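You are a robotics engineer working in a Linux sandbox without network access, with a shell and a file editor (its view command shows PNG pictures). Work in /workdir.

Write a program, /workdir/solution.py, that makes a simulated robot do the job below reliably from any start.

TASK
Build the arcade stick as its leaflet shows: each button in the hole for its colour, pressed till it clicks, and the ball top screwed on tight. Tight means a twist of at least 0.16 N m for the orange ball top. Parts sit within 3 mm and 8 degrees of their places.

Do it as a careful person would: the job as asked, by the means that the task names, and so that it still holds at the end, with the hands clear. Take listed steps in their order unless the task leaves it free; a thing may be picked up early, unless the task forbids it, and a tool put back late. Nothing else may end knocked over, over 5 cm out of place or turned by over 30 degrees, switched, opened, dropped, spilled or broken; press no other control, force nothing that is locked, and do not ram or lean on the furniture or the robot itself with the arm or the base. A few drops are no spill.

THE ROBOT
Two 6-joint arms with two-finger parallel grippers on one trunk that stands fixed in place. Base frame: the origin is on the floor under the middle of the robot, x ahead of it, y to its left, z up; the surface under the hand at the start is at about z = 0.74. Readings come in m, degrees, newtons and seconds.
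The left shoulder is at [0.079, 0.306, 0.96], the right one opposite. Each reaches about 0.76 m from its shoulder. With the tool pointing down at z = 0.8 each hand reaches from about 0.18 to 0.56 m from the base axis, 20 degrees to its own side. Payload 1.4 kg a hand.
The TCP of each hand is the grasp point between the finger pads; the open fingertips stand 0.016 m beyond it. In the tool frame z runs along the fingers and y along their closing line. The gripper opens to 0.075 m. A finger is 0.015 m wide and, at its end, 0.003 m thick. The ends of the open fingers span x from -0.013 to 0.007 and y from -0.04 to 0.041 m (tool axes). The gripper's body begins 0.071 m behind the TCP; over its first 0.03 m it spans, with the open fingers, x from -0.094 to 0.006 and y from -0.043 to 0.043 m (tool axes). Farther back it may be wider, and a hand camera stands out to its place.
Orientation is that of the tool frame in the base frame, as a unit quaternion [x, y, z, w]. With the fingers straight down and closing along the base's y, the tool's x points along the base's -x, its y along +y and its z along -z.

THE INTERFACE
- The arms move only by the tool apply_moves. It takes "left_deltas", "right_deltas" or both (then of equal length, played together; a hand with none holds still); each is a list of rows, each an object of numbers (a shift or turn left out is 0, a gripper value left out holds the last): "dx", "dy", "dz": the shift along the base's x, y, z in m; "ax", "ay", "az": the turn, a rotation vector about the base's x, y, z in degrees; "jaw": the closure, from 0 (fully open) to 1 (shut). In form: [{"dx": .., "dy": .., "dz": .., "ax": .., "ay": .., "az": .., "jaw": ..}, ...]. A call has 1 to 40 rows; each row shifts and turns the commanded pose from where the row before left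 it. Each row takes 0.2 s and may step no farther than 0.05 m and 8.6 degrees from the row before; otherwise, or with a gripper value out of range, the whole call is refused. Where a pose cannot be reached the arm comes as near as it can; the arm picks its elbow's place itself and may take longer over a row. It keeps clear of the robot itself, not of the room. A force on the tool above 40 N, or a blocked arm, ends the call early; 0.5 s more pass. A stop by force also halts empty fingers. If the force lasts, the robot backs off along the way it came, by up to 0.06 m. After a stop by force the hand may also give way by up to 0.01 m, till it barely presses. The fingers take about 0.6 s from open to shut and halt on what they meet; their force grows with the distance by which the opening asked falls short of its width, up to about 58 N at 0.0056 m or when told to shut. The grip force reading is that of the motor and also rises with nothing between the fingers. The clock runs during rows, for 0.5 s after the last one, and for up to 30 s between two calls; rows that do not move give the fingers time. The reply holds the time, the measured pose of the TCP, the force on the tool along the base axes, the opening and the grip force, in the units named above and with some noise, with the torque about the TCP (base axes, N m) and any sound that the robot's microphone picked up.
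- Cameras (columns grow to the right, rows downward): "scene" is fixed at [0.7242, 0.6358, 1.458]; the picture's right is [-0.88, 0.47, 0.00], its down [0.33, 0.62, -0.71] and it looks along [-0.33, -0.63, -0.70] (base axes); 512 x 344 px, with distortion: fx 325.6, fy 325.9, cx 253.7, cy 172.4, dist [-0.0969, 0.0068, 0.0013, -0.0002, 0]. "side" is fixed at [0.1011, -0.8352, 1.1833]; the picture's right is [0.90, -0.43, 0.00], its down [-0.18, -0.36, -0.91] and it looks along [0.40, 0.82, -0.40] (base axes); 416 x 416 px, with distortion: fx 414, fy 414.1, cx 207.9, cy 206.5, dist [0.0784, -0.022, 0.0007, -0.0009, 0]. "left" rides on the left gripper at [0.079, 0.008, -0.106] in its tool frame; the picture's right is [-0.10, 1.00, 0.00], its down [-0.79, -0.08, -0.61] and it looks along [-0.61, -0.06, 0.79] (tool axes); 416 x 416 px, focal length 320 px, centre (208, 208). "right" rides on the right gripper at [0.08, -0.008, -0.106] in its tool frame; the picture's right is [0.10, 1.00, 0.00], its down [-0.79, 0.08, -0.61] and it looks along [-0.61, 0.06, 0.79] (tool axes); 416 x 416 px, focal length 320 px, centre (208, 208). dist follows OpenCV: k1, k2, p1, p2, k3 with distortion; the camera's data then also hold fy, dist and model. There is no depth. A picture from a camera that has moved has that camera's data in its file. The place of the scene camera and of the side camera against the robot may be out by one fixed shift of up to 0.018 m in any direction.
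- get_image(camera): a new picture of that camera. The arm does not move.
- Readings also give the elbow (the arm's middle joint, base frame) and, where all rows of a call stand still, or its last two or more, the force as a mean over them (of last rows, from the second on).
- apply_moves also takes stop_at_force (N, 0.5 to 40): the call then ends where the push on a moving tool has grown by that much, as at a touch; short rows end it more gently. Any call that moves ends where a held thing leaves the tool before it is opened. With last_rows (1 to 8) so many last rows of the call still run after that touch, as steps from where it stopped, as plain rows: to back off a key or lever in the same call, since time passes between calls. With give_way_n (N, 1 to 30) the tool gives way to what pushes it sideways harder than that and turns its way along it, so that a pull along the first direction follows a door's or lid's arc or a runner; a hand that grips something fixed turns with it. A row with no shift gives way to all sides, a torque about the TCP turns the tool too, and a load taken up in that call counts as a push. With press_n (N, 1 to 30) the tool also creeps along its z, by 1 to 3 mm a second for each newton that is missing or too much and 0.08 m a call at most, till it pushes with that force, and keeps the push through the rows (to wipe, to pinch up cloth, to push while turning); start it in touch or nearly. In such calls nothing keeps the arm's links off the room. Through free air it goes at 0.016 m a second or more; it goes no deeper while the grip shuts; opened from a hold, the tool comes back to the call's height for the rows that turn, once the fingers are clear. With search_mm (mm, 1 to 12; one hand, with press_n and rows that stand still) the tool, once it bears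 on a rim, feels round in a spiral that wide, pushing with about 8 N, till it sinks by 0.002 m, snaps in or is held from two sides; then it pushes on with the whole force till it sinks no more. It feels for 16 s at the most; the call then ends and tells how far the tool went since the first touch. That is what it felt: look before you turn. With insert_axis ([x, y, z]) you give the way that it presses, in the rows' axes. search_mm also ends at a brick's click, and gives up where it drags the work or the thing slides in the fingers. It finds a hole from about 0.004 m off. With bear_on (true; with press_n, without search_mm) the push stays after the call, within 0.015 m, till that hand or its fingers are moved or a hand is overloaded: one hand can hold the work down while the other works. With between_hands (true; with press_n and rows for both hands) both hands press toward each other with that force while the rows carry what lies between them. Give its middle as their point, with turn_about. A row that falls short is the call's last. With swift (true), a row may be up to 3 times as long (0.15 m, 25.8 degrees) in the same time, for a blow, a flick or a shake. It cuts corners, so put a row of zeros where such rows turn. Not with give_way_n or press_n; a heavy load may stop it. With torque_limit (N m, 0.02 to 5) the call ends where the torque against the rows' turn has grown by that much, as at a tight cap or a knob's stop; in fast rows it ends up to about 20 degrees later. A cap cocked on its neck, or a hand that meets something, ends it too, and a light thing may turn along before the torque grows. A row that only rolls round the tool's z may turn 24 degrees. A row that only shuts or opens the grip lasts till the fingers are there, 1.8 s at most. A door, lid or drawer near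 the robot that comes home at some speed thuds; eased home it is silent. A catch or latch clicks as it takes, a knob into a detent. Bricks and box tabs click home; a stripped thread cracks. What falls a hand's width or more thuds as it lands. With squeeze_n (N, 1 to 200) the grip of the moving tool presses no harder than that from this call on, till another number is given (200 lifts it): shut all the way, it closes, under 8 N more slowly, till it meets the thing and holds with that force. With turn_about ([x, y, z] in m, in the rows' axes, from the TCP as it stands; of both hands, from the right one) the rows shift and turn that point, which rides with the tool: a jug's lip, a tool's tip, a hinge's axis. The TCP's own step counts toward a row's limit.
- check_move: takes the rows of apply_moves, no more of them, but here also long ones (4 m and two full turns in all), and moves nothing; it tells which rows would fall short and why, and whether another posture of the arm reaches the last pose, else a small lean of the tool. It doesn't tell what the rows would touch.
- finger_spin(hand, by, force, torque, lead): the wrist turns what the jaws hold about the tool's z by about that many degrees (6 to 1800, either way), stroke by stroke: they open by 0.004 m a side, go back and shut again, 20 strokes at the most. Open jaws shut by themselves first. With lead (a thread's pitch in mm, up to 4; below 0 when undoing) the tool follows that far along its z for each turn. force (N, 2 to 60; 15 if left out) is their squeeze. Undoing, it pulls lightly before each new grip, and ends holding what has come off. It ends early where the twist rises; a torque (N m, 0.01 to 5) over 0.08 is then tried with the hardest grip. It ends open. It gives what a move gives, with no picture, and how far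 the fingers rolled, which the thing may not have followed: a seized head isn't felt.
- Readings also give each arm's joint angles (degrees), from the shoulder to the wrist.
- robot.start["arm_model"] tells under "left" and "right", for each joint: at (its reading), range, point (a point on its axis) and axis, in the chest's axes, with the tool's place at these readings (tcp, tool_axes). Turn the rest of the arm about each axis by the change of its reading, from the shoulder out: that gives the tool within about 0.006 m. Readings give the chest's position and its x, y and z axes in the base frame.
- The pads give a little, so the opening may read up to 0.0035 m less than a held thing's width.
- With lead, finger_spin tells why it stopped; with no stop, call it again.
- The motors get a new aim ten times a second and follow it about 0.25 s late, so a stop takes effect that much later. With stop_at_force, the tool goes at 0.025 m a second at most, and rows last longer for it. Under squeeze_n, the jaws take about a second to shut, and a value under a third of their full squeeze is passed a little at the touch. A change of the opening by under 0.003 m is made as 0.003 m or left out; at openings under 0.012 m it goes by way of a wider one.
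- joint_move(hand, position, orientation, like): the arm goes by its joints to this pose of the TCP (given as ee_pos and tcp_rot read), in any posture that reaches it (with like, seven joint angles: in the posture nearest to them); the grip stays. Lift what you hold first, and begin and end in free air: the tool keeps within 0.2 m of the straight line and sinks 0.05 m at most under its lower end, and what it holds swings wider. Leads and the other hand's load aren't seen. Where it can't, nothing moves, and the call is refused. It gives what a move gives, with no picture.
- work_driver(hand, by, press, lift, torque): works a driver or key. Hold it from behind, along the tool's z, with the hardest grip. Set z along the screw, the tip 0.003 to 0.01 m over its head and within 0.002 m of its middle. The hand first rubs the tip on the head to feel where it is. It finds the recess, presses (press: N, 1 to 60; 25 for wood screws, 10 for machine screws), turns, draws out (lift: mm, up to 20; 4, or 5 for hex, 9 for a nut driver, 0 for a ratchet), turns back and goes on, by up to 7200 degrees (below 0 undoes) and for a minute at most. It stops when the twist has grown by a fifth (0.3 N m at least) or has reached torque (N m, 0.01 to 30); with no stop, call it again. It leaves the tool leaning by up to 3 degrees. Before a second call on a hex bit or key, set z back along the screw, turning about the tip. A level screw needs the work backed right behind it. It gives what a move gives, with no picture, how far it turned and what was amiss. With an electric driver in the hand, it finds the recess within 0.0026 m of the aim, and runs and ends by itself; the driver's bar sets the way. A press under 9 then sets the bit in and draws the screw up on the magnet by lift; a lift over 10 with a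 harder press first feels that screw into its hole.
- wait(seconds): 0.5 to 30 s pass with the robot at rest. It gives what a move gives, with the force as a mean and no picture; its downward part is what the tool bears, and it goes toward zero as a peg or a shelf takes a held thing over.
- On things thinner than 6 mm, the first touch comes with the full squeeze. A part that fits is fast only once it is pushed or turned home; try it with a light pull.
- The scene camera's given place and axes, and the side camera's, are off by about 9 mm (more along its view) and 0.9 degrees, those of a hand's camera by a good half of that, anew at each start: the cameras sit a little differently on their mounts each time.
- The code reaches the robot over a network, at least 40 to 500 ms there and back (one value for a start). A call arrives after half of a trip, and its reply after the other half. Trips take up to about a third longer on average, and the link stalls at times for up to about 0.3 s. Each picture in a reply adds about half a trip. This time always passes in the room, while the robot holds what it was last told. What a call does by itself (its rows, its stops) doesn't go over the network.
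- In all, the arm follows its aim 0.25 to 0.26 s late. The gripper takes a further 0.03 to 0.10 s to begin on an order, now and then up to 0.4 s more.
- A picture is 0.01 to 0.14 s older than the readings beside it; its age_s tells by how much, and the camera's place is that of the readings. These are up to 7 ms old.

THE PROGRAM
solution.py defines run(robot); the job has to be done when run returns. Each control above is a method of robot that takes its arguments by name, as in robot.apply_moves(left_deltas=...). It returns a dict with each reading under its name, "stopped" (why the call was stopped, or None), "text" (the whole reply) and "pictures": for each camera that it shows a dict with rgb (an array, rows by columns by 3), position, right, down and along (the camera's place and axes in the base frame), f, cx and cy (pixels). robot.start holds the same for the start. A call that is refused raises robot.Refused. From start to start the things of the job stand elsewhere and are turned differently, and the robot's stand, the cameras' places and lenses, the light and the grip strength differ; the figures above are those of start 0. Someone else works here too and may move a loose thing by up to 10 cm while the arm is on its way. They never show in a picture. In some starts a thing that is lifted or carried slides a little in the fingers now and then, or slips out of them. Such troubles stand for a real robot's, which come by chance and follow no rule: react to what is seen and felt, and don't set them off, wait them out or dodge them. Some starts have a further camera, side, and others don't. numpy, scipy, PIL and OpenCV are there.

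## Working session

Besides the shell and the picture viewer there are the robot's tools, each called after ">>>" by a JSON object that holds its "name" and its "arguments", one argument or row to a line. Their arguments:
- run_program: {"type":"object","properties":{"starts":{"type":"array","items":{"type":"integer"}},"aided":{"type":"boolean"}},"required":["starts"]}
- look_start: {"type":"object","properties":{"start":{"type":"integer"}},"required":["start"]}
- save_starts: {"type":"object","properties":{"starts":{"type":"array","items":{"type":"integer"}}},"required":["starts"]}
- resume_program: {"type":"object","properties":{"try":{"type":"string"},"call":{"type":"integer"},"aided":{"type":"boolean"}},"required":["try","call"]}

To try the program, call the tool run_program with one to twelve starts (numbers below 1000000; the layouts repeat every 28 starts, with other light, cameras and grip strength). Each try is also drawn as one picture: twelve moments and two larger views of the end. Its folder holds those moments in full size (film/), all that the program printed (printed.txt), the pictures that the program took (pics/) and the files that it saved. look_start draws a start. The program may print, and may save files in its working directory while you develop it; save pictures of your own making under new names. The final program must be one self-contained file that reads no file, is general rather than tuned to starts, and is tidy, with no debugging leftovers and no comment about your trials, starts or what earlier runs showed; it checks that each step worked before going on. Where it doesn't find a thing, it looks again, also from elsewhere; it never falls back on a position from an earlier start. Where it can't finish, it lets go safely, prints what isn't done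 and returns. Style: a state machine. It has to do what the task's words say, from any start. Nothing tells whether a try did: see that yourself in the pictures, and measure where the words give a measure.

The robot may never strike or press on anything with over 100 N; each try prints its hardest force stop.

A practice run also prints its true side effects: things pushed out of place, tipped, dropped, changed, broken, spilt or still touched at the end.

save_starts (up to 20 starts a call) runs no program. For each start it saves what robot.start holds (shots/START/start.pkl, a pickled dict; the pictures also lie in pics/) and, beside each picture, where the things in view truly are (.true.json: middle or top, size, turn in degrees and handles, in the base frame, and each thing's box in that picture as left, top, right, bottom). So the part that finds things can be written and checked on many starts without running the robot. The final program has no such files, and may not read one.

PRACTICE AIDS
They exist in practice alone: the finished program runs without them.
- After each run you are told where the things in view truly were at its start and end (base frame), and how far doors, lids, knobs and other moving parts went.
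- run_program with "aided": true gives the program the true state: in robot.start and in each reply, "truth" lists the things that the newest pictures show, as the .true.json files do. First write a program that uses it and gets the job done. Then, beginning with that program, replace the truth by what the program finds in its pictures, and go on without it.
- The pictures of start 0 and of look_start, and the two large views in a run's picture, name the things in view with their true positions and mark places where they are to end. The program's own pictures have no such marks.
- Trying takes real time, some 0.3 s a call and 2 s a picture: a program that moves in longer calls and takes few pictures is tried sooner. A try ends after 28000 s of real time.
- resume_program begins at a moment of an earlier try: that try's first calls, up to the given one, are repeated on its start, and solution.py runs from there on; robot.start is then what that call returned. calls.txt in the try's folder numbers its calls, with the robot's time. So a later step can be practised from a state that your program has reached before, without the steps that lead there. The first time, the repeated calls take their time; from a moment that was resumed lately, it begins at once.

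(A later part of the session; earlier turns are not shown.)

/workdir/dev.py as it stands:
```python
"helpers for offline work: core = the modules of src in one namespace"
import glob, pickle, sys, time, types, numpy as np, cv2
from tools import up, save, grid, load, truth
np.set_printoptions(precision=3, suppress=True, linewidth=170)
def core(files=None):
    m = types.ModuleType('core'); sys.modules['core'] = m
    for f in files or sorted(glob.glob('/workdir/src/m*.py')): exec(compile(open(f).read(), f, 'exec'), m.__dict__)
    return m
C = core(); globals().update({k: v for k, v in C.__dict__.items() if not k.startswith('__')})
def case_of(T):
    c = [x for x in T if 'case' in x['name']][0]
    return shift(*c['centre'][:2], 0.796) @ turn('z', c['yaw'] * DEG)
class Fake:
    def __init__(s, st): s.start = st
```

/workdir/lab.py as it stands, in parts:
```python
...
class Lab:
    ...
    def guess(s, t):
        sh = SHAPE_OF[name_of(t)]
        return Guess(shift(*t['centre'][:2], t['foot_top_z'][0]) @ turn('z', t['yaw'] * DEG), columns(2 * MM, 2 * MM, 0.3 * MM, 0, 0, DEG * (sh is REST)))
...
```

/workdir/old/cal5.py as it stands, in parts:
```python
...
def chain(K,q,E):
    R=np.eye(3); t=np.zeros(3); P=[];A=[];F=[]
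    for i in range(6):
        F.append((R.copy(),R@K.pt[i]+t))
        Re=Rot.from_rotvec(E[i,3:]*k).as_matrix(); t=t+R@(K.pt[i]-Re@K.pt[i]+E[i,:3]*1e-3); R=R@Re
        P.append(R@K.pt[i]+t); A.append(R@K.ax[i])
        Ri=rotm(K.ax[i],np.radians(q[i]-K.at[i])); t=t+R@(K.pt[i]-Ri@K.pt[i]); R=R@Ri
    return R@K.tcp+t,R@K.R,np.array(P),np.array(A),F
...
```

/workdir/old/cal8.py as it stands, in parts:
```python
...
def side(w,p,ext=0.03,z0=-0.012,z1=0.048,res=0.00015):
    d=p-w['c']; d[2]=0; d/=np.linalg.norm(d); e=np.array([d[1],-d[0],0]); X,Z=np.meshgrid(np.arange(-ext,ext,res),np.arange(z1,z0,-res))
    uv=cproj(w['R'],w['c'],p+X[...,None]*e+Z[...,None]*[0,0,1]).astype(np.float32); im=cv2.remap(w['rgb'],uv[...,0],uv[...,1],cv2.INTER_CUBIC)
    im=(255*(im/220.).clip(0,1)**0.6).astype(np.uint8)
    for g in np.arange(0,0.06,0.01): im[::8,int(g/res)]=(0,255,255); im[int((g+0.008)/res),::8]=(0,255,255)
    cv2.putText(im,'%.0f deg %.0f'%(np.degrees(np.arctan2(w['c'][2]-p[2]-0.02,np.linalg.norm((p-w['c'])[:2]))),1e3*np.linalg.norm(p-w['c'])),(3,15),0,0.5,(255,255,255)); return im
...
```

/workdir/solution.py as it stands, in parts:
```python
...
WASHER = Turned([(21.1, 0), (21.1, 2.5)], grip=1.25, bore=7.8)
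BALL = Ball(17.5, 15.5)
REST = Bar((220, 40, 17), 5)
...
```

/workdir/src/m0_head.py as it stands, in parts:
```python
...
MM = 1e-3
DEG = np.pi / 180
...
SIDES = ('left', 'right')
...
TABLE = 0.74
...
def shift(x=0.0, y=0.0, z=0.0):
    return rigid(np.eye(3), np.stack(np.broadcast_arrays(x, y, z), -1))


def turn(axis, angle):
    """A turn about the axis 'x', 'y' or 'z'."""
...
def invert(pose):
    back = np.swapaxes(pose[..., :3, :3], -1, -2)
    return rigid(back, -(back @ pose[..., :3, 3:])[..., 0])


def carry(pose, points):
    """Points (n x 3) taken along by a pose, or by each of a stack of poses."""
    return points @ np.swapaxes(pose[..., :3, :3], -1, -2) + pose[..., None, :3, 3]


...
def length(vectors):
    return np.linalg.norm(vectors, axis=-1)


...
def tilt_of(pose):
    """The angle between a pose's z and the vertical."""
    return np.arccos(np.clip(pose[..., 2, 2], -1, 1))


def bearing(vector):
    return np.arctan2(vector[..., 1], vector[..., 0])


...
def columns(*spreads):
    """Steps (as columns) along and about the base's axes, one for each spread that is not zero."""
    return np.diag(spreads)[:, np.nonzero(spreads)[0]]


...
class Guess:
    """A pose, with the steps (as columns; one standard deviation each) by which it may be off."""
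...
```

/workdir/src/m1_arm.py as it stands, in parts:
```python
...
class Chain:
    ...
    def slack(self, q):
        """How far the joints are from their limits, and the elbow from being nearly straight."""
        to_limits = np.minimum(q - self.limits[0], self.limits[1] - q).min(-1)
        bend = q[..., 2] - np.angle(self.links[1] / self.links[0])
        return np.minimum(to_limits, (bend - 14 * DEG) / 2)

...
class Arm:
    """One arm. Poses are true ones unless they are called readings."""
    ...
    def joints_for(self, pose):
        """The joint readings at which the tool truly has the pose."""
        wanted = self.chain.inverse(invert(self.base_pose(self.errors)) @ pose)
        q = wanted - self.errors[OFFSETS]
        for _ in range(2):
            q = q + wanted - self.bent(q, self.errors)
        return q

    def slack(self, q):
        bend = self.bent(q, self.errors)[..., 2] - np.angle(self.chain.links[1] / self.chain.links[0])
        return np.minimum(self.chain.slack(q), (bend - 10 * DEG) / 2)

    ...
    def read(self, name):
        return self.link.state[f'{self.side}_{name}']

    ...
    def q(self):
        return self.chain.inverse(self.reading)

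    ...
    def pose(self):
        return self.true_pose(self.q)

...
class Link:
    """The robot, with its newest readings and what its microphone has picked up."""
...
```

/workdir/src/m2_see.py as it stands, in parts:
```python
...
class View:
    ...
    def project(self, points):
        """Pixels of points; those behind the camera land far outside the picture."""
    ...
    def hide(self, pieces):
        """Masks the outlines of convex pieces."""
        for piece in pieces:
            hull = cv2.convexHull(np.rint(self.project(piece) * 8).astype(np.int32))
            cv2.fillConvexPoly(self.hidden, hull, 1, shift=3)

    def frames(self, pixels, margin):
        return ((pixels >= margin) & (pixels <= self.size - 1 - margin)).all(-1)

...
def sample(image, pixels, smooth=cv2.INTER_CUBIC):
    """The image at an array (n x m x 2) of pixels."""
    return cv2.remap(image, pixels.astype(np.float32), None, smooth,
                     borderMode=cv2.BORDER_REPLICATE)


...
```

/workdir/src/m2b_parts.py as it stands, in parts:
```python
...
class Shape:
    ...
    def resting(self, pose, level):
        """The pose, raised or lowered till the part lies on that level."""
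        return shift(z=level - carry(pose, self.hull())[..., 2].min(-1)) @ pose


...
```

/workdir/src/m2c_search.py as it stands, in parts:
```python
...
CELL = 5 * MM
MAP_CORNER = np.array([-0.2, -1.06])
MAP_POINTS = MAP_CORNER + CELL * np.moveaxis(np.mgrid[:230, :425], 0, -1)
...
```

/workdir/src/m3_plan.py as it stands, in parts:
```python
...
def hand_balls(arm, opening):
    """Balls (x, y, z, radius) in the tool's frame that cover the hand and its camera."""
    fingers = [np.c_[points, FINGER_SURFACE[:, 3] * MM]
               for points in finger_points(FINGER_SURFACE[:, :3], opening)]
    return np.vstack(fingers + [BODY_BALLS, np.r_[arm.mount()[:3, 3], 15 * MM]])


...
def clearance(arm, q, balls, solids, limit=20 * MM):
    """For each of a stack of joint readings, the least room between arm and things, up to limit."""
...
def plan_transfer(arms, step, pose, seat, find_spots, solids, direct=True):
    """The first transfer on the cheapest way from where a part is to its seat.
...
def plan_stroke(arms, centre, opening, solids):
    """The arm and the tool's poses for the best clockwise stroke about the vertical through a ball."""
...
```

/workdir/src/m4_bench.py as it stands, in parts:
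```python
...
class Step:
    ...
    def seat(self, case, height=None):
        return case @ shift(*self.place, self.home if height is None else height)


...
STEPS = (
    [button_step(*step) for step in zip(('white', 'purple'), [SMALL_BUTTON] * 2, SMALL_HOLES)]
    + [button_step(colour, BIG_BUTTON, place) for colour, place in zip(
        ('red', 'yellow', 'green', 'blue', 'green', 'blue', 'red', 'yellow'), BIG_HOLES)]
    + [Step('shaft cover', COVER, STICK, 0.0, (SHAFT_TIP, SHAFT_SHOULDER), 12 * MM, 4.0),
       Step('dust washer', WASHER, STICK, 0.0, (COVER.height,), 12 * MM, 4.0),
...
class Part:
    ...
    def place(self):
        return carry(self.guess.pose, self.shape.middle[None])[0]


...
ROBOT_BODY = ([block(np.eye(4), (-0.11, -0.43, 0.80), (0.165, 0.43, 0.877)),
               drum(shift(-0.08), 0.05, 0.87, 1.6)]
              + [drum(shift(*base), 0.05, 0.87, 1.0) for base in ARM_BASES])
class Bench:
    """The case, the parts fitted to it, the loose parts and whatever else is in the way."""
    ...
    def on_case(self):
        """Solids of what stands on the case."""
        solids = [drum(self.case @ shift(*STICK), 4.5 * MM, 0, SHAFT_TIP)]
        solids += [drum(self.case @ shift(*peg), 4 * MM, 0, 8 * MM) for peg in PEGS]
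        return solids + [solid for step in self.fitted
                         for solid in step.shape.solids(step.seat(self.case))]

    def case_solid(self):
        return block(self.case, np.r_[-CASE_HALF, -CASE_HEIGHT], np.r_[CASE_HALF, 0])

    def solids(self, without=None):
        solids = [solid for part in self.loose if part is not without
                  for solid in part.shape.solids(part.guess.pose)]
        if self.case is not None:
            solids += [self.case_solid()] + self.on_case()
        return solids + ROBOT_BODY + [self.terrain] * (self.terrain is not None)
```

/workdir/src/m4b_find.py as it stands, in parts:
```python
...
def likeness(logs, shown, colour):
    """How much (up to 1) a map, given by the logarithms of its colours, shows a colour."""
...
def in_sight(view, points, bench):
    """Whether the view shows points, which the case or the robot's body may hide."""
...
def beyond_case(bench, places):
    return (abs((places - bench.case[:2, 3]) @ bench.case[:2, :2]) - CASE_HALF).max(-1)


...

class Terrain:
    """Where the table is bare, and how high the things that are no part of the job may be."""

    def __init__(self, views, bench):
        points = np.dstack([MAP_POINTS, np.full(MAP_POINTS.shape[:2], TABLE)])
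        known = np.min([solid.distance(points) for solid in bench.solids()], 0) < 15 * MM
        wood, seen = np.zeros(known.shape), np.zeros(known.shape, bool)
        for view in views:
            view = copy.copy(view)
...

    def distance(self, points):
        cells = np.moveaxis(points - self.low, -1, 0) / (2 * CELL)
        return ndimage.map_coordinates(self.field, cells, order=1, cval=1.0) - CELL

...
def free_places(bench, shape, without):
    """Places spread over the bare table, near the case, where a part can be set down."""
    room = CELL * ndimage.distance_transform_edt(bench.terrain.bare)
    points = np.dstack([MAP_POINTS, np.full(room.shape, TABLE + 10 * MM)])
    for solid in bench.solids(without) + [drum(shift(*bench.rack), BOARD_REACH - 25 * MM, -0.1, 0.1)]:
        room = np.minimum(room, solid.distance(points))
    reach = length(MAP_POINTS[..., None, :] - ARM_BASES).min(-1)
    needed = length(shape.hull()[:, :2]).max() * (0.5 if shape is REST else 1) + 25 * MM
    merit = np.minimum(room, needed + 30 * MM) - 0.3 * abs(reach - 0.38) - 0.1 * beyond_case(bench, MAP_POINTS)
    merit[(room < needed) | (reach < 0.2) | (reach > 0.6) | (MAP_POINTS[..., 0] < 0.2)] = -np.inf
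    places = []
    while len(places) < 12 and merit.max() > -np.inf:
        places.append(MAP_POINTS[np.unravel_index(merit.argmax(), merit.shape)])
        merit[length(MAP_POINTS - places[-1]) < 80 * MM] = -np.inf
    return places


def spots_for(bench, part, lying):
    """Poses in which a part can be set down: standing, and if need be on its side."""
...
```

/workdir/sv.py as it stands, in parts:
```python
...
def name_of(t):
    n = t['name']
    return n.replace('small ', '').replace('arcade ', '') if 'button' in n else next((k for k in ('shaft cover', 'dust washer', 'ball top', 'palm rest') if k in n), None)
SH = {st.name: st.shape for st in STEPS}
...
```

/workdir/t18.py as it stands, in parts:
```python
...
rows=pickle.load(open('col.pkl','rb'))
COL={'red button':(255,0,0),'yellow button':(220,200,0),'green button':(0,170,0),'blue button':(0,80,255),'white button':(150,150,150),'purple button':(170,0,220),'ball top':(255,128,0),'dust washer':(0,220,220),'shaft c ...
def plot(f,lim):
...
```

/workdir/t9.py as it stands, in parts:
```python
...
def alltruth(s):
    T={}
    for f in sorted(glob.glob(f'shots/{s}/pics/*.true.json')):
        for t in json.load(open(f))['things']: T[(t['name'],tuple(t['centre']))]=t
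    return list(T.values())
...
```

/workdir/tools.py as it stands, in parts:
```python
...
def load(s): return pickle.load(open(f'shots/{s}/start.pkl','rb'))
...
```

```bash
cd /workdir; cat lab.py; echo -----; cat e10.py; ls runs | tail -40
```

```text
import pickle, time
np.set_printoptions(precision=2, suppress=True, linewidth=170)
mm = lambda d: (np.array(d) * 1e3).round(1)
class Logged:
    def __init__(s, robot): s.r = robot; s.start = robot.start; s.Refused = robot.Refused; s.log = [('start', None, robot.start)]
    def __getattr__(s, n):
        def f(**k):
            r = getattr(s.r, n)(**k); s.log.append((n, k, r)); return r
        return f
    def dump(s): pickle.dump(s.log, open('log.pkl', 'wb'))
def name_of(t):
    n = t['name']
    return n.replace('small ', '').replace('arcade ', '') if 'button' in n else next((k for k in ('shaft cover', 'dust washer', 'ball top', 'palm rest') if k in n), None)
SHAPE_OF = {st.name: st.shape for st in STEPS}
FITS = []
_fit_part = fit_part
def fit_part(view, shape, guess, draws=30):
    f = _fit_part(view, shape, guess, draws)
    FITS.append(dict(i=len(LAB.robot.log) - 1, pose=view.pose, tool=view.tool, opening=view.opening, name=next(k for k, v in SHAPE_OF.items() if v is shape), guess=(guess.pose, guess.doubt), fit=f.pose, seen=f.seen, score=f.score, surprise=f.surprise)); return f
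class Lab:
    def __init__(s, robot):
        global LAB; LAB = s
        s.robot = Logged(robot); s.link = Link(s.robot); s.arms = {h: Arm(s.link, h) for h in SIDES}; s.bench = Bench(); s.hands = {h: Hand(a, s.bench) for h, a in s.arms.items()}
        s.T = {}; s.upd(); c = s.T['grey arcade stick case'][0]; s.bench.case = shift(*c['centre'][:2], 0.796) @ turn('z', c['yaw'] * DEG)

        for t in s.link.state['truth']:
            n = name_of(t)
            if n: s.bench.loose.append(Part(n, SHAPE_OF[n], s.guess(t)))
    def guess(s, t):
        sh = SHAPE_OF[name_of(t)]
        return Guess(shift(*t['centre'][:2], t['foot_top_z'][0]) @ turn('z', t['yaw'] * DEG), columns(2 * MM, 2 * MM, 0.3 * MM, 0, 0, DEG * (sh is REST)))
    def upd(s):
        d = {}
        for t in s.link.state['truth']: d.setdefault(t['name'], []).append(t)
        s.T.update(d)
    def tr(s, name, near):
        s.upd(); L = [t for v in s.T.values() for t in v if name_of(t) == name]
        return min(L, key=lambda t: length(np.array(t['centre'][:2]) - near[:2]))
    def pic(s, c): s.link.call('get_image', camera=c); s.upd()
    def calibrate(s, hand, n=7):
        arm = hand.arm; B = s.bench; case0 = B.case
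        rng = np.random.default_rng(0); N = 1500; mid = carry(B.case, np.array([[0.0, 0.015, 0]]))[0]
        az = bearing(mid - arm.chain.base)
        P = tool_pose(np.zeros(3), az + rng.uniform(-80, 80, N) * DEG, rng.uniform(-25, 35, N) * DEG) @ turn('x', rng.uniform(-15, 15, N) * DEG)
        cam = P @ arm.mount(); aim = unit(cam[:, :3, 2] - 0.3 * cam[:, :3, 1])
        P[:, :3, 3] = mid + rng.normal(size=(N, 3)) * [.04, .04, 0] - aim * rng.uniform(0.2, 0.3, (N, 1)) - cam[:, :3, 3]
        q = arm.joints_for(P); q = q[arm.slack(q) > 4 * DEG]; q = q[clearance(arm, q, hand_balls(arm, 0.075), B.solids(), 0.04) > 0.035]
        ch = [q[length(q - q.mean(0)).argmin()]]
        while len(ch) < n: ch.append(q[np.min([length((q - c) * [3, 2, 2, 1, 1.5, 0.7]) for c in ch], 0).argmax()])
        V = []; sp = np.r_[1e-5, 1e-5, 1e-6, 1e-6, 1e-6, 1 * DEG if not hasattr(s, 'once') else 1e-5]; s.once = 1
        for c in ch:
            hand.travel(arm.true_pose(c), 0.075); v = hand.look(); V.append(v); g = sight_case(v, Guess(B.case, np.diag(sp)))
            if g: arm.sightings.append(g); B.case = arm.calibrate(case0, sp)
        arm.finger_fit = fit_fingers(arm, V); B.case = arm.calibrate(case0, sp)
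        print('cal', arm.side, arm.misfits.round(1), (arm.errors[OFFSETS] / DEG).round(1))
    def n(s): return len(s.robot.log) - 1
    def show(s, arm, tag=''):
        st = s.link.state; txt = [l.split('; the commanded')[0] for l in st['text'].split('\n') if not l.startswith(('clock','left_','right_','chest')) and 'joints allow' not in l]
        print(s.n(), tag, 'p', mm(arm.pose[:3, 3]), 'F', arm.read('wrist_force'), 'Tz', arm.read('ft_torque')[2], 'w', round(arm.opening * 1e3, 1), arm.read('grip_force'), '|', ' '.join(txt)[:260])
    def rel(s, step):
        to = step.seat(s.bench.case, 0)[:3, 3]; t = s.tr(step.name, to); d = (np.array(t['centre']) - to - step.shape.height / 2 * UP) * 1e3
        return 'truth %s %d' % (d.round(), t['tilt'])
    def dump(s): s.robot.dump(); pickle.dump(FITS, open('fits.pkl', 'wb'))
def run(robot):
    L = Lab(robot)
    try: experiment(L)
    finally: L.dump()
-----
def experiment(L):
    B = L.bench; H = L.hands['left']; arm = H.arm; L.hands['right'].park(); L.calibrate(H)
    part = next(p for p in B.loose if p.shape is REST); out = []
    rng = np.random.default_rng(0); N = 6000
    for along in (-0.09, 0.0, 0.09):
        mid = carry(part.guess.pose, np.array([[along, 0, 0.008]]))[0]
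        P = tool_pose(np.zeros(3), rng.uniform(-180, 180, N) * DEG, rng.uniform(-30, 45, N) * DEG)
        cam = P @ arm.mount(); aim = unit(cam[:, :3, 2] - 0.25 * cam[:, :3, 1])
        P[:, :3, 3] = mid - aim * rng.uniform(0.13, 0.22, (N, 1)) - cam[:, :3, 3]
        q = arm.joints_for(P); k = arm.slack(q) > 4 * DEG; q = q[k]; aim = aim[k]; k = clearance(arm, q, hand_balls(arm, 0.075), B.solids(), 0.04) > 0.02; q = q[k]; aim = aim[k]
        ch = [aim[:, 2].argmax()]
        while len(ch) < 6: ch.append(np.min([length(aim - aim[c]) for c in ch], 0).argmax())
        for c in ch:
            H.travel(arm.true_pose(q[c]), 0.075); v = H.look(); out.append(dict(rgb=v.rgb.astype(np.uint8), pose=v.pose, hidden=v.hidden))
    pickle.dump(out, open('rest.pkl', 'wb'))
003_start14
004_start0
005_start12
005_start18
005_start2
005_start35
006_start0
007_start2
008_start0
009_start0
010_start0
011_start0
012_start0
013_start0
014_start0
015_start0
016_start0
017_start0
018_start0
019_start0
020_start0
021_start0
022_start105
022_start127
023_start112
023_start116
023_start119
023_start121
023_start126
023_start130
023_start135
023_start138
```

```bash
cd /workdir; cat e9.py; echo ----; cat runs/019_start0/printed.txt | tail -70; echo; cat t9.py | head -20; cat g1.py
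```

```text
def experiment(L):
    B = L.bench; H = L.hands['left']; arm = H.arm; L.hands['right'].park(); L.calibrate(H)
    rng = np.random.default_rng(0)
    def fetch(step):
        part = min((p for p in B.loose if p.name == step.name), key=lambda p: length(p.guess.pose[:3, 3] - arm.chain.base))
        tr = plan_transfer([arm], step, part.guess.pose, step.seat(B.case, step.release), [], B.solids(part))
        H.take(part, tr.take); g = invert(tr.bring) @ step.seat(B.case, step.release)
        print(L.n(), step.name, 'lean %.0f' % (180 - tilt_of(tr.take) / DEG), 'w', mm(arm.opening), 'inside', mm(carry(H.part.guess.pose, step.shape.middle[None])[0]), [round(f['score'], 2) for f in FITS[-3:]])
        return tr
    def trials(step, tr, offs):
        top = step.rims[0]
        for k, r in enumerate(offs):
            H.travel(shift(z=top + 0.025 - step.release) @ tr.bring); arm.descend(shift(z=top + 0.012 - step.release) @ tr.bring)
            inside, case = H.aim(step); off = r * MM * np.exp(1j * rng.uniform(0, 6.3)); at = H.seating(step, inside, shift(off.real, off.imag) @ case)
            o = '%d off %s s%.2f/%.1f' % (L.n(), mm([off.real, off.imag]), FITS[-1]['score'], FITS[-1]['surprise'])
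            for rim in step.rims:
                n = L.n(); ok = H.feel_in(at, rim); d = (arm.pose @ inside)[:3, 3] - step.seat(case, 0)[:3, 3]
                o += ' | %s %d %s' % (ok, (L.n() - n) // 2, mm(d))
                if not ok: break
            H.look(); print(o, L.rel(step))
            if k < len(offs) - 1: arm.go(at(top + 0.015), stride=0.004)
        return at
    st = STEPS[10]; tr = fetch(st); at = trials(st, tr, [0, 0, 0, 1, 2, 2, 3, 3, 0]); arm.descend(at(st.release)); H.let_go(UP); B.fitted.append(st); H.look(); print(L.rel(st))
    st = STEPS[11]; tr = fetch(st); at = trials(st, tr, [0, 0, 0, 1, 1, 2, 2, 3, 3, 0]); arm.descend(at(st.release)); H.let_go(UP); B.fitted.append(st); H.look(); print(L.rel(st))
    st = STEPS[13]; tr = fetch(st); at = trials(st, tr, [0, 0, 1, 2, 3, 0]); H.let_go(UP); H.look(); print(L.rel(st))
    st = STEPS[12]; tr = fetch(st); at = trials(st, tr, [0])
    mid = carry(arm.pose @ H.part.guess.pose, BALL.middle[None])[0]; head = bearing(mid - arm.chain.base)
    arm.grip(0.06); H.part = None; H.look(); print(L.rel(st))
    T = lambda a: tool_pose(mid, head + a * DEG, 28 * DEG) @ shift(z=-0.007)
    A = [a for a in range(-80, 81, 4) if arm.slack(arm.joints_for(T(a))) > 2 * DEG]; print(A[0], A[-1])
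    arm.follow(arm.joints_for(np.array([T(0)])))
    for k in range(40):
        arm.follow(arm.joints_for(np.array([T(a) for a in (A[len(A) // 2:] if k == 0 else A)[::2] + A[-1:]])), swing=8.2 * DEG)
        arm.rows([STILL], opening=0, squeeze_n=10); L.show(arm, 'shut') if k < 2 else 0
        stop = arm.follow(arm.joints_for(np.array([T(a) for a in A[::-1]])), torque_limit=0.2); L.show(arm, 'turned')
        arm.rows([STILL], opening=0.06)
        if k % 3 == 0 or stop: H.look(); t = L.tr(st.name, mid); print(L.rel(st), t['yaw'])
        if stop and k > 3: break
    H.rise(UP)
----
cal left [1.4 1.6 1.1 1.7 1.1 1.8 1.7 1.3] [-0.1 -0.  -0.1  1.7 -0.7 -4.1]
27 shaft cover lean 40 w 13.0 inside [-0.4 -0.   9.4] [0.73, 0.75, 0.68]
30 off [ 0. -0.] s0.58/2.4 | True 0 [-0.3 -1.2 34.1] | True 0 [ 0.8  0.1 25.3] truth [-0. -1. 25.] 0
37 off [-0.  0.] s0.57/2.3 | True 0 [-0.1 -0.3 34.9] | True 0 [ 0.8  0.5 25.6] truth [-0. -1. 26.] 0
44 off [0. 0.] s0.56/2.3 | True 0 [-0.6 -1.2 37.1] | True 0 [ 0.5 -0.4 24.6] truth [-0. -0. 25.] 0
51 off [1.  0.1] s0.59/2.3 | True 0 [ 1.5 -0.5 37.8] | True 0 [ 1.5  0.  24.9] truth [-0. -1. 25.] 0
58 off [ 0.8 -1.8] s0.58/2.3 | True 0 [ 1.  -2.4 37.1] | True 0 [ 0.1 -2.2 23.8] truth [-0. -1. 24.] 0
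65 off [ 1.7 -1. ] s0.56/2.3 | True 0 [ 1.9 -0.6 34.5] | True 0 [ 0.5 -0.5 21.8] truth [-0. -0. 22.] 1
72 off [-2.3 -1.9] s0.57/2.4 | False 3 [ 0.5 -3.4 41.1] truth [-1. -4. 41.] 1
84 off [-0.3 -3. ] s0.56/2.3 | True 0 [ 0.4 -2.  34.1] | True 1 [-0.7 -1.4 23.4] truth [-0. -0. 23.] 1
93 off [ 0. -0.] s0.57/2.3 | True 0 [ 0.9 -0.5 37.1] | True 0 [ 0.4 -0.2 25. ] truth [-0. -0. 25.] 0
truth [-0. -0. -1.] 0
110 dust washer lean 25 w 39.1 inside [ 0.2 -0.  11.9] [0.8, 0.75, 0.77]
113 off [0. 0.] s0.58/1.1 | True 0 [ 0.5 -0.4 26.2] truth [-0. -0. 27.] 0
119 off [0. 0.] s0.54/0.9 | True 0 [ 0.9 -0.3 26.3] truth [-0. -1. 27.] 0
125 off [0. 0.] s0.56/0.9 | True 2 [-0.6  0.9 20.8] truth [-1.  1. 22.] 0
135 off [ 0.6 -0.8] s0.56/0.9 | True 1 [-0.8  0.8 21.8] truth [-2. -0. 22.] 0
143 off [1.  0.2] s0.53/0.9 | True 1 [-0.6  1.  21.3] truth [-1.  1. 22.] 1
151 off [-0.2 -2. ] s0.55/1.7 | False 3 [ 0.8 -2.3 30.1] truth [-0. -3. 31.] 1
163 off [0.9 1.8] s0.54/1.9 | True 1 [-0.2  2.8 22.1] truth [-2. -0. 23.] 0
171 off [ 2.  -2.2] s0.56/1.9 | False 3 [ 2.4 -3.  29.7] truth [ 1. -4. 31.] 1
183 off [-2.9 -0.8] s0.58/1.8 | False 3 [-2.2 -1.3 29.7] truth [-2. -1. 31.] 1
195 off [-0.  0.] s0.57/2.1 | True 3 [-0.9  0.6 23.8] truth [-1.  1. 25.] 0
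truth [-1. -0. -0.] 0
217 palm rest lean 20 w 39.4 inside [-19.8  -0.   17.4] [0.69, 0.67, 0.67]
221 off [-0.  0.] s0.78/1.2 | False 3 [-0.5 -0.5  2.2] truth [-1.  5.  7.] 0
233 off [0. 0.] s0.78/1.3 | False 3 [ 0.7 -0.8  2.6] truth [1. 5. 7.] 0
245 off [0.7 0.7] s0.78/1.3 | False 3 [ 0.8 -1.2  2.8] truth [-0.  5.  6.] 0
257 off [-0.9 -1.8] s0.79/1.1 | True 3 [ 0.1 -1.1  1.5] truth [-1.  3.  7.] 0
269 off [-1.8 -2.4] s0.78/1.2 | True 2 [-1.8 -2.2  1.9] truth [-2.  4.  7.] 0
279 off [ 0. -0.] s0.77/1.3 | False 3 [ 0.6 -1.   2. ] truth [1. 6. 6.] 0
truth [1. 6. 6.] 0
302 ball top lean 35 w 32.0 inside [-0.5 -0.   9.1] [0.56, 0.55, 0.57]
305 off [-0.  0.] s0.63/1.8 | True 1 [-0.2  0.  35.3] truth [-0. -0. 36.] 0
truth [-0. -0. 36.] 0
-52 52
315 shut p [526.2 -11.4 852.5] F [-2.1, 1.1, 0.5] Tz 0.01 w 33.5 7.2 | 
316 turned p [529.8  -6.2 851.9] F [-2.0, 0.7, 0.8] Tz 0.05 w 33.5 7.3 | 
truth [-0. -0. 35.] 0 -121.0
320 shut p [526.4 -10.6 854. ] F [-1.4, 0.9, 0.1] Tz 0.0 w 33.3 14.0 | 
321 turned p [529.9  -5.4 853.2] F [-2.9, 0.3, 0.2] Tz 0.08 w 33.3 13.3 | 
325 turned p [529.9  -5.5 850.9] F [-1.8, 0.5, 0.0] Tz 0.06 w 33.1 12.9 | 
329 turned p [529.8  -5.4 852.9] F [-2.7, 1.6, 0.6] Tz 0.06 w 32.8 12.0 | 
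truth [-0. -0. 35.] 0 -71.0
334 turned p [529.4  -6.7 851.2] F [2.3, -1.3, -0.4] Tz 0.0 w 33.7 10.8 | 
338 turned p [529.7  -5.4 850.8] F [-0.4, 0.3, 0.0] Tz 0.04 w 32.9 8.0 | 
342 turned p [529.3  -6.8 853.9] F [-2.0, 1.3, 0.6] Tz 0.04 w 33.1 13.7 | 
truth [-0. -0. 34.] 0 -21.0
347 turned p [529.8  -4.6 850.1] F [-2.6, 1.6, 0.3] Tz 0.0 w 33.5 7.1 | 
351 turned p [529.8  -4.5 850.2] F [-2.4, 1.3, 1.0] Tz 0.01 w 33.7 6.0 | 
355 turned p [528.9  -7.1 854.6] F [-4.1, 1.3, -0.1] Tz 0.05 w 33.1 12.3 | 
truth [-0. -0. 33.] 0 30.0
360 turned p [528.9  -6.1 849.8] F [-3.3, 1.5, -0.1] Tz 0.1 w 32.9 10.9 | 
364 turned p [529.9  -5.7 850.3] F [2.1, -1.7, 0.3] Tz 0.08 w 33.7 10.1 | 
368 turned p [529.5  -5.6 851.6] F [-1.6, 1.4, 0.4] Tz 0.03 w 32.9 8.0 | 
truth [-0. -0. 32.] 0 82.0
373 turned p [529.5  -4.7 853.4] F [0.6, -1.3, 1.2] Tz -0.11 w 32.8 9.8 | stopped in row 27 (left hand): the torque grew by the amount asked
truth [-0. -0. 32.] 0 -6.0

from dev import *
import json,os
def alltruth(s):
    T={}
    for f in sorted(glob.glob(f'shots/{s}/pics/*.true.json')):
        for t in json.load(open(f))['things']: T[(t['name'],tuple(t['centre']))]=t
    return list(T.values())
if __name__=='__main__':
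  B=np.array([[0.06,0.3],[0.06,-0.3]]); ims=[]
  for s in range(28):
    T=alltruth(s); c=case_of(T); d=lambda p:length(B-np.array(p)[:2])
    holes=carry(c,np.c_[np.vstack([SMALL_HOLES,BIG_HOLES]),np.zeros(10)]); st=carry(c,np.r_[STICK,0][None])[0]; pr=carry(c,np.array([[0,-.074,0]]))[0]
    parts=[t for t in T if any(w in t['name'] for w in ('button','cover','washer','ball top','palm'))]
    far=sorted([(d(t['centre']).min(),t['name'].split()[-1][:4]) for t in parts])[::-1]
    near=min(d(t['centre']).min() for t in parts)
    print(s,len(parts),'holes %.2f'%max(d(h).min() for h in holes),'stick',d(st).round(2),'rest',d(pr).round(2),'far',' '.join('%s%.3f'%(n,x) for x,n in far if x>0.62),'near %.2f'%near,'y %.2f..%.2f x %.2f..%.2f'%(min(t['centre'][1] for t in parts),max(t['centre'][1] for t in parts),min(t['centre'][0] for t in parts),max(t['centre'][0] for t in parts)))
    im=cv2.resize(load(s)['pictures']['scene']['rgb'],(320,215),interpolation=cv2.INTER_AREA); cv2.putText(im,str(s),(4,16),0,0.6,(255,255,0),2); ims.append(im)
  save('v/a.png',grid(ims,5))
def run(robot):
    R = Logged(robot); b = Builder(R); b.find_parts = None; state = b.look_around; t0 = time.time()
    try:
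        while state: state = state()
        T = {(t['name'], tuple(t['centre'])): t for x in R.log for t in x[2].get('truth', [])}
        c = next(t for t in T.values() if 'case' in t['name'])
        print('case', mm(b.bench.case[:2, 3] - c['centre'][:2]), round(bearing(b.bench.case[:3, 0]) / DEG - c['yaw'], 1), [(len(h.arm.misfits), h.arm.misfits.max().round(1)) for h in b.hands], len(b.views), '%.0fs' % (time.time() - t0))
        pickle.dump(dict(case=b.bench.case, T=list(T.values()), errors=[(h.arm.errors, h.arm.error_spread) for h in b.hands], start=robot.start, views=[dict(rgb=v.rgb.astype(np.uint8), q=v.q, side=v.arm.side, opening=v.opening) for v in b.views]), open('views.pkl', 'wb'))
    except Exception: R.dump(); raise
```

```bash
cd /workdir; python3 - <<'E'
import re
p='src/m4b_find.py'; s=open(p).read()
old=s[s.index("class Terrain:"):s.index("    def distance(self, points):")]
new='''def hull_of(cells):
    """The cells of the map within the convex hull of some."""
    hull = np.zeros(cells.shape, np.uint8)
    return cv2.fillConvexPoly(hull, cv2.convexHull(np.int32(np.argwhere(cells)[:, ::-1])), 1) > 0


class Terrain:
    """Where the table is bare, and how high the things that are no part of the job may be."""

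    def __init__(self, views, bench):
        points = np.dstack([MAP_POINTS, np.full(MAP_POINTS.shape[:2], TABLE + 10 * MM)])
        known = np.min([solid.distance(points) for solid in bench.things()], 0) < 18 * MM
        points[..., 2] = TABLE
        wood, seen = np.zeros(known.shape), np.zeros(known.shape, bool)
        for view in views:
            view = copy.copy(view)
            view.hidden = view.hidden.copy()
            view.hide(carry(part.guess.pose, part.shape.hull()) for part in bench.loose
                      if view.frames(view.project(part.place), -40))
            shown = in_sight(view, points, bench)
            logs = np.log(sample(view.rgb, view.project(points), cv2.INTER_LINEAR) + 8)
            shown &= logs.mean(2) > 3.2
            wood, seen = np.maximum(wood, shown * likeness(logs, shown, 'wood')), seen | shown
        labels, _ = ndimage.label(ndimage.binary_opening(ndimage.median_filter(wood, 3) > 0.4) | known)
        self.bare = labels == np.bincount(labels[known]).argmax()
        self.firm = hull_of(known)         # between things that stand on it, the table is surely there
        taken = ndimage.binary_opening(seen & ~self.bare & hull_of(self.bare))
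        heights = taken * (25 * MM + 2 * CELL * ndimage.distance_transform_edt(taken))
        levels = np.arange(27) * 2 * CELL
        self.field = 2 * CELL * ndimage.distance_transform_edt(
            ndimage.maximum_filter(heights, 2)[::2, ::2, None] <= levels)
        self.low = np.r_[MAP_CORNER, TABLE]

'''
s=s.replace(old,new)
s=s.replace("merit[(room < needed) | (reach < 0.2) | (reach > 0.6) | (MAP_POINTS[..., 0] < 0.2)] = -np.inf","merit[(room < needed) | (reach < 0.2) | (reach > 0.6) | (MAP_POINTS[..., 0] < 0.2) | ~bench.terrain.firm] = -np.inf")
open(p,'w').write(s)
p='src/m4_bench.py'; s=open(p).read()
old=s[s.index("    def solids(self, without=None):"):]
new='''    def things(self, without=None):
        """Solids of the things of the job."""
        solids = [solid for part in self.loose if part is not without
                  for solid in part.shape.solids(part.guess.pose)]
        return solids if self.case is None else solids + [self.case_solid()] + self.on_case()

    def solids(self, without=None):
        return self.things(without) + ROBOT_BODY + [self.terrain] * (self.terrain is not None)
'''
s=s.replace(old,new); open(p,'w').write(s)
E
export OMP_NUM_THREADS=1 OPENBLAS_NUM_THREADS=1; (python3 t24.py 0 > /tmp/a0 2>&1 &) ; python3 t24.py 1 > /tmp/a1 2>&1; sleep 5; cat /tmp/a0 /tmp/a1; python3 -c "
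from tools import *
import cv2
a=cv2.imread('v/t0.png'); b=cv2.imread('v/t1.png'); w=a.shape[1]//5
ims=[x[:,k*w:(k+1)*w] for x in (a,b) for k in range(5)]
import numpy as np
cv2.imwrite('v/a.png',np.vstack([np.hstack(ims[0:4]),np.hstack(ims[4:8]),np.hstack(ims[8:10]+[0*ims[0]]*2)]))"
```

```text
105 14  re1 re1 ye1 ye3 gr1 gr2 bl2 bl1 pu1 wh1 ba3 du3 sh2 pa8 hole (np.float64(-24.0), np.float64(114.0)) 6 13 2 1s
112 14  re0 re0 ye3 ye3 gr3 gr4 bl2 bl4 pu4 wh3 ba3 du3 sh1 pa4 hole None 23 13 2 1s
119 14  re2 re1 ye5 ye2 gr5 gr6 bl1 bl5 pu5 wh2 ba4 du4 sh4/90 pa2 hole None 30 14 1 1s
126 14  re1 re3 ye7 ye7 gr6 gr4 bl4 bl2 pu5 wh3 ba2 du6 sh7/90 pa10 hole None 23 13 1 1s
127 14  re2 re3 ye1 ye0 gr1 gr0 bl2 bl2 pu1 wh2 ba4 du1 sh1 pa2 hole None 19 14 2 1s
116 14  re4 re2 ye4 ye4 gr2 gr6 bl0 bl3 pu4 wh1 ba6 du5 sh5 pa4 hole None 35 12 2 1s
121 14  re1 re2 ye2 ye3 gr3 gr4 bl2 bl2 pu2 wh3 ba2 du1 sh2 pa1 hole None 31 13 1 1s
130 14  re1 re2 ye1 ye1 gr1 gr1 bl1 bl5 pu1 wh2 ba2 du2 sh2 pa1 hole None 37 12 2 1s
138 14  re1 re4 ye2 ye0 gr2 gr4 bl2 bl4 pu1 wh3 ba0 du2 sh2 pa1 hole None 26 12 1 1s
```

View /workdir/v/a.png

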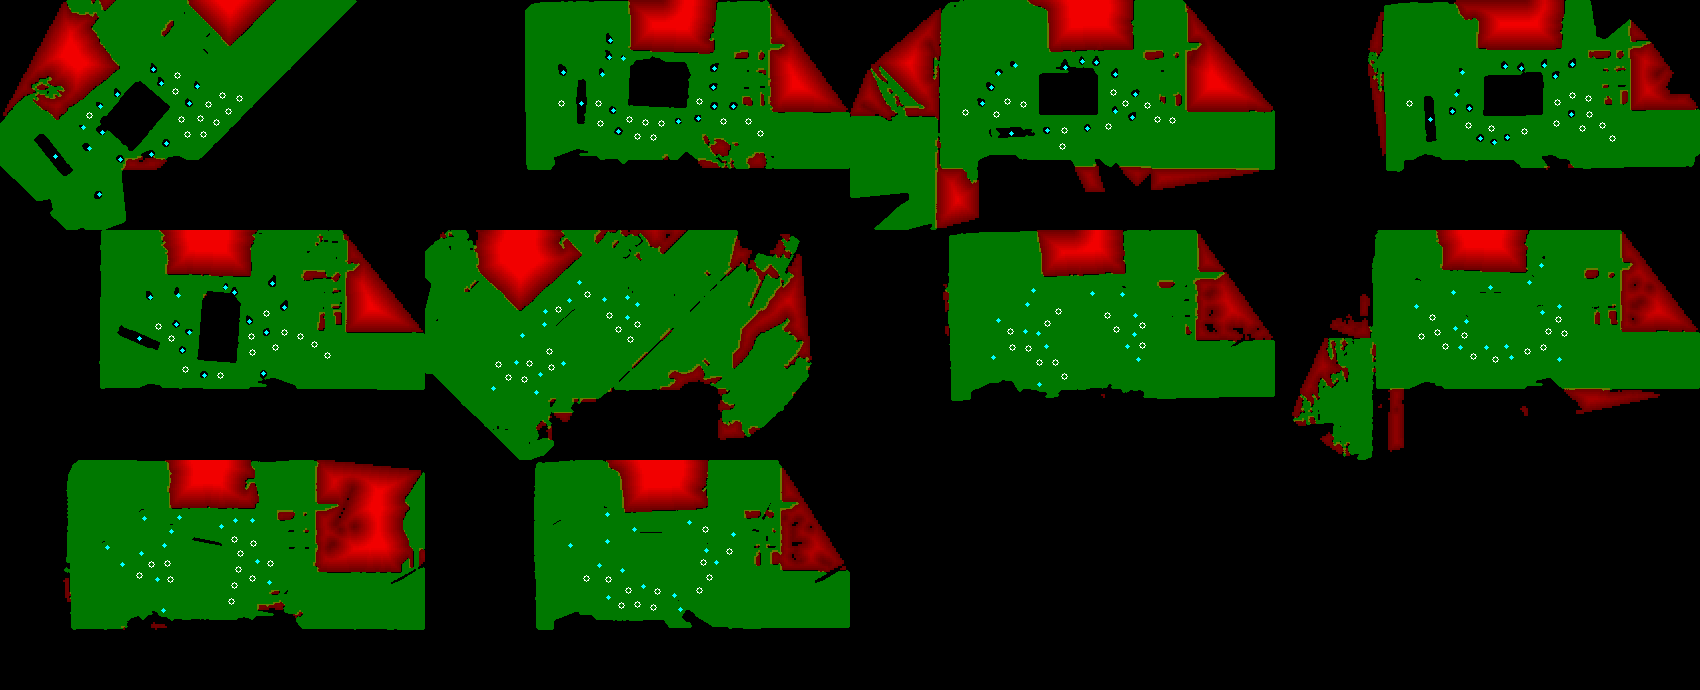

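```bash
cd /workdir; cat > t11.py <<'E'
from dev import *
from t9 import alltruth
from sv import name_of, SH
def bench_of(s):
    T=alltruth(s); B=Bench(); B.case=case_of(T)
    for t in T:
        n=name_of(t)
        if n:
            sh=SH[n]; P=shift(*t['centre'])@turn('z',t['yaw']*DEG)@turn('y',t['tilt']*DEG)@shift(z=-sh.height/2)
            B.loose.append(Part(n,sh,Guess(sh.resting(P,0.754 if sh is WASHER else 0.74),columns(MM,MM,0,0,0,0))))
            if sh is WASHER: B.rack=B.loose[-1].place
    pts=np.dstack([MAP_POINTS,np.full(MAP_POINTS.shape[:2],TABLE+0.01)]); known=np.min([x.distance(pts) for x in B.things()],0)<0.018
    t=Terrain.__new__(Terrain); t.firm=hull_of(known); t.bare=ndimage.binary_dilation(t.firm,iterations=14); t.field=np.ones((2,2,2)); t.low=np.array([-5,-5,0.]); B.terrain=t
    return B
def desc(tool): return '%.0f'%((np.pi-tilt_of(tool))/DEG)
def sim(B,arms,steps=STEPS):
    o=[]
    for st in steps:
        part=min((p for p in B.loose if p.name==st.name),key=lambda p:length(p.place-st.seat(B.case)[:3,3])); txt=''; direct=not(st.shape is BALL and tilt_of(part.guess.pose)>0.1); c0=None
        for k in range(4):
            tr=plan_transfer(arms,st,part.guess.pose,st.seat(B.case,st.release),lambda:spots_for(B,part,tilt_of(part.guess.pose)>100*DEG),B.solids(part),direct)
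            if tr.cost==np.inf: txt+='NONE(%.3f)'%min(length((part.guess.pose[:3,3]-a.chain.base)[:2]) for a in arms); break
            c0=c0 or tr.cost
            txt+=tr.arm.side[0].upper()+desc(tr.take)
            if tr.final: break
            part.guess=Guess(tr.bring@invert(tr.take)@part.guess.pose,part.guess.doubt); direct=direct or tilt_of(part.guess.pose)<0.02
        if c0 and c0>18: txt+='$%d'%c0
        B.loose.remove(part); B.fitted.append(st)
        if st.shape is BALL:
            p=plan_stroke(arms,carry(st.seat(B.case),BALL.middle[None])[0],0.055,B.solids()[:-0 or None] if 0 else [x for x in B.solids() if length(x.pose[:3,3]-st.seat(B.case)[:3,3]-BALL.middle)>0.02] if 0 else (B.fitted.pop(),B.solids(),B.fitted.append(st))[1])
            txt+='/none' if p is None else '/%s%d@%s'%(p[1].side[0],4*len(p[2])-4,desc(p[2][0]))
        o.append(txt)
    return o
if __name__=='__main__':
  for s in map(int,sys.argv[1:]):
    B=bench_of(s); link=Link(Fake(load(s))); arms=[Arm(link,h) for h in SIDES]; t0=time.time()
    print(s,' '.join(sim(B,arms)),'%.0fs'%(time.time()-t0),flush=True)
E
export OMP_NUM_THREADS=1 OPENBLAS_NUM_THREADS=1; (timeout 550 python3 t11.py $(seq 0 2 27) > /tmp/a0 2>&1 &) ; timeout 550 python3 t11.py $(seq 1 2 27) > /tmp/a1 2>&1; sleep 8; sort -n /tmp/a0 /tmp/a1
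```

```text
0 L35 L55$18 R15 R20 R0 R20 R5 R0 R0 L15R0 L40 L25 L35/r120@36 L20 20s
1 R5 L0 R0 L15 L25 R30 R40 R15 R55 R45 L0 L25 L0/r176@0 L20 22s
2 L0 L20 R20 L20 R0 R15 L0 R5 R5 L25 L30 L0 R25L5/l176@6 L0 13s
3 R30 R20 R0 R0 R0 R0 L35 R0 R10 L40R0 L5 L15 R15/r152@18 L15 16s
4 R0 L0 R30 L0 R0 R5 L20 R0 R20 L30 L5 L15 L30/r176@0 L0R0$20 29s
5 R25 L35 R0 R25 R25 R0 R0 R0 R5 R15 R15 L20 R5/r168@18 L20$19 15s
6 R25 R25 R0 R0 R0 R0 R0 R0 R5 L5R0 L40R0 L15 L25/r172@18 L15 23s
7 R40 R30 R0 R0 R10 R25 L0 R0 R15 L35 L45L10$20 L20 NONE(0.622)/l176@18 L0 13s
8 R30 L30 R0 R0 R0 R0 L20 R0 R0 R10 L30 L15 R25/l152@24 L5 9s
9 R40 R35 R20 R20 R55 R40 L30 R5 R5 R15 L25 L25 NONE(0.671)/l120@36 L15 10s
10 R0 L10 R25 R25 R0 R0 L25 R0 R10 R40 L25 L5 R0/r176@0 L10R0$22 19s
11 R25 R0 R0 R15 R0 R0 L30 R0 R20 L15 R25 L50$19 R25/r120@36 L15 13s
12 R35 L0 R15 L20 R0 R0 L0 R0 L40 L15 L0 L5 L35/l176@0 L0 17s
13 R0 L0 R5 NONE(0.681) R35 R30 R0 R25 R20 R30 L55R0 L30 L50R0/r176@0 L0R0$20 31s
14 R25 R20 R10 R15 R25 R20 R0 R30 R0 R25 L45$26 L20 R5/r168@18 L15 19s
15 L35 L0 L10 L0 L0 L20 L30 L30 L10 L0 L0 L0 L5/l176@0 L0 13s
16 R0 L0 R20 L0 L20 R50 R10 R35 L40 L30 L40R0 L25 L0/r176@6 L35R15$32 23s
17 R35 L25 R35 L20 R0 R0 R0 R15 R0 R20 L5 L0 R50L5/l176@6 NONE(0.541) 14s
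18 R0 L10 R35 L20 L0 L0 R35 R5 R30 L15 L35L10 L30 L0/l176@18 L0 28s
19 R15 L15 R40 L40 L50 R50 R25 R30 R40 R50 L35 L45 L20/r168@18 R20$24 10s
20 R0 R30 R0 L20 R0 R0 L15 R20 R15 L0 L0R0 L35 R15/r176@18 L0 22s
21 L10 L0 L0 L20 L0 L0 L0 L0 L15 L15 L0 L0 L15L40L0$19/l176@0 L5 35s
23 R30 L0 R0 L15 L25 R30 R0 R35 R15 R15 R45R0 L25 L20/r176@0 L20 19s
25 R45 L30 R35 R20 R15 R45 R0 R0 R0 L35 L15 L35 NONE(0.670)/l144@24 L0 5s
27 R0 R0 R0 R0 R0 R0 R35 R15 R15 R20 R10 R45 R0/r176@6 NONE(0.421) 8s
```

```bash
cd /workdir; cat /tmp/a0 | tail -3; cat > t25.py <<'E'
from t11 import *
def best(B,arms,part,pose,straight):
    sh=part.shape; out=[]
    S=[x for x in B.solids(part)]
    for a in arms:
        tools=((pose@sh.likes)[:,None]@sh.grasps).reshape(-1,4,4); tools=tools[tilt_of(tools)>np.pi-75*DEG]; q=a.joints_for(tools); sl=a.slack(q); k=sl>0*DEG
        if not k.any(): out.append('%s unreach %.1f'%(a.side,sl.max()/DEG)); continue
        room=clearance(a,q[k],hand_balls(a,sh.width+0.012),S,0.012); i=room.argmax()
        out.append('%s room %.1f lean %s slack %.1f'%(a.side,room[i]*1e3,desc(tools[k][i]),sl[k][i]/DEG))
    return out
for s,n in [(7,'ball top'),(9,'ball top'),(25,'ball top'),(13,'yellow button'),(24,None),(17,'palm rest'),(27,'palm rest')]:
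    B=bench_of(s); link=Link(Fake(load(s))); arms=[Arm(link,h) for h in SIDES]
    print(s,'case',B.case[:2,3],round(bearing(B.case[:3,0])/DEG))
    for p in B.loose:
        if p.name==n or (n is None and p.place[0]>0.58):
            B2=copy.copy(B); B2.loose=[x for x in B.loose if [y.name for y in STEPS].index(x.name)>=[y.name for y in STEPS].index(p.name)]
            print('  ',p.name,p.place[:2],round(bearing(p.guess.pose[:3,0])/DEG),'gap %.0f'%(beyond_case(B,p.place[:2])*1e3),best(B2,arms,p,p.guess.pose,False))
            if p.shape is REST: print('   seat',STEPS[-1].seat(B.case)[:2,3],best(B2,arms,p,STEPS[-1].seat(B.case),True))
E
OMP_NUM_THREADS=1 python3 t25.py
```

```text
18 R0 L10 R35 L20 L0 L0 R35 R5 R30 L15 L35L10 L30 L0/l176@18 L0 28s
20 R0 R30 R0 L20 R0 R0 L15 R20 R15 L0 L0R0 L35 R15/r176@18 L0 22s
22 R10 L40 R40 L20 R0 R0 R15 R0 R20 L10 L10R10 L40 L50R5/r176@18 L5 25s
7 case [ 0.465 -0.03 ] -90
   ball top [ 0.61  -0.009] -3 gap 45 ['left room -4.0 lean 35 slack 5.0', 'right room -2.5 lean 35 slack 8.1']
9 case [ 0.515 -0.08 ] -90
   ball top [ 0.667 -0.013] -91 gap 52 ['left room -8.2 lean 60 slack 17.3', 'right room -8.3 lean 60 slack 20.2']
25 case [ 0.501 -0.023] -92
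   ball top [ 0.666 -0.015] 51 gap 65 ['left room -8.1 lean 60 slack 18.1', 'right room -7.8 lean 60 slack 21.3']
13 case [ 0.472 -0.093] 4
   yellow button [0.313 0.086] 127 gap 90 ['left room 12.0 lean 15 slack 14.7', 'right room 12.0 lean 25 slack 2.0']
   yellow button [0.673 0.003] 164 gap 57 ['left room -2.0 lean 50 slack 8.4', 'right room -14.3 lean 65 slack 21.1']
24 case [ 0.512 -0.124] -93
   dust washer [0.633 0.125] -90 gap 105 ['left room 10.7 lean 30 slack 3.9', 'right room 3.7 lean 55 slack 0.0']
   red button [ 0.674 -0.174] -40 gap 64 ['left unreach -7.0', 'right room 3.9 lean 35 slack 7.4']
   green button [0.664 0.234] -90 gap 215 ['left room 12.0 lean 45 slack 3.2', 'right unreach -7.0']
   yellow button [0.713 0.095] -149 gap 89 ['left room 12.0 lean 50 slack 4.2', 'right unreach -7.0']
   purple button [ 0.662 -0.02 ] 99 gap 44 ['left room -9.3 lean 50 slack 6.7', 'right room -11.9 lean 60 slack 6.0']
17 case [ 0.44  -0.019] -90
   palm rest [0.589 0.413] 111 gap 282 ['left room 1.8 lean 45 slack 0.2', 'right unreach -7.0']
   seat [ 0.366 -0.019] ['left room 4.6 lean 0 slack 31.6', 'right room 4.6 lean 0 slack 35.6']
27 case [ 0.529 -0.187] 86
   palm rest [0.48  0.277] 172 gap 309 ['left room 4.6 lean 0 slack 39.0', 'right unreach -7.0']
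   seat [ 0.603 -0.192] ['left unreach -7.0', 'right room 1.5 lean 40 slack 0.1']
```

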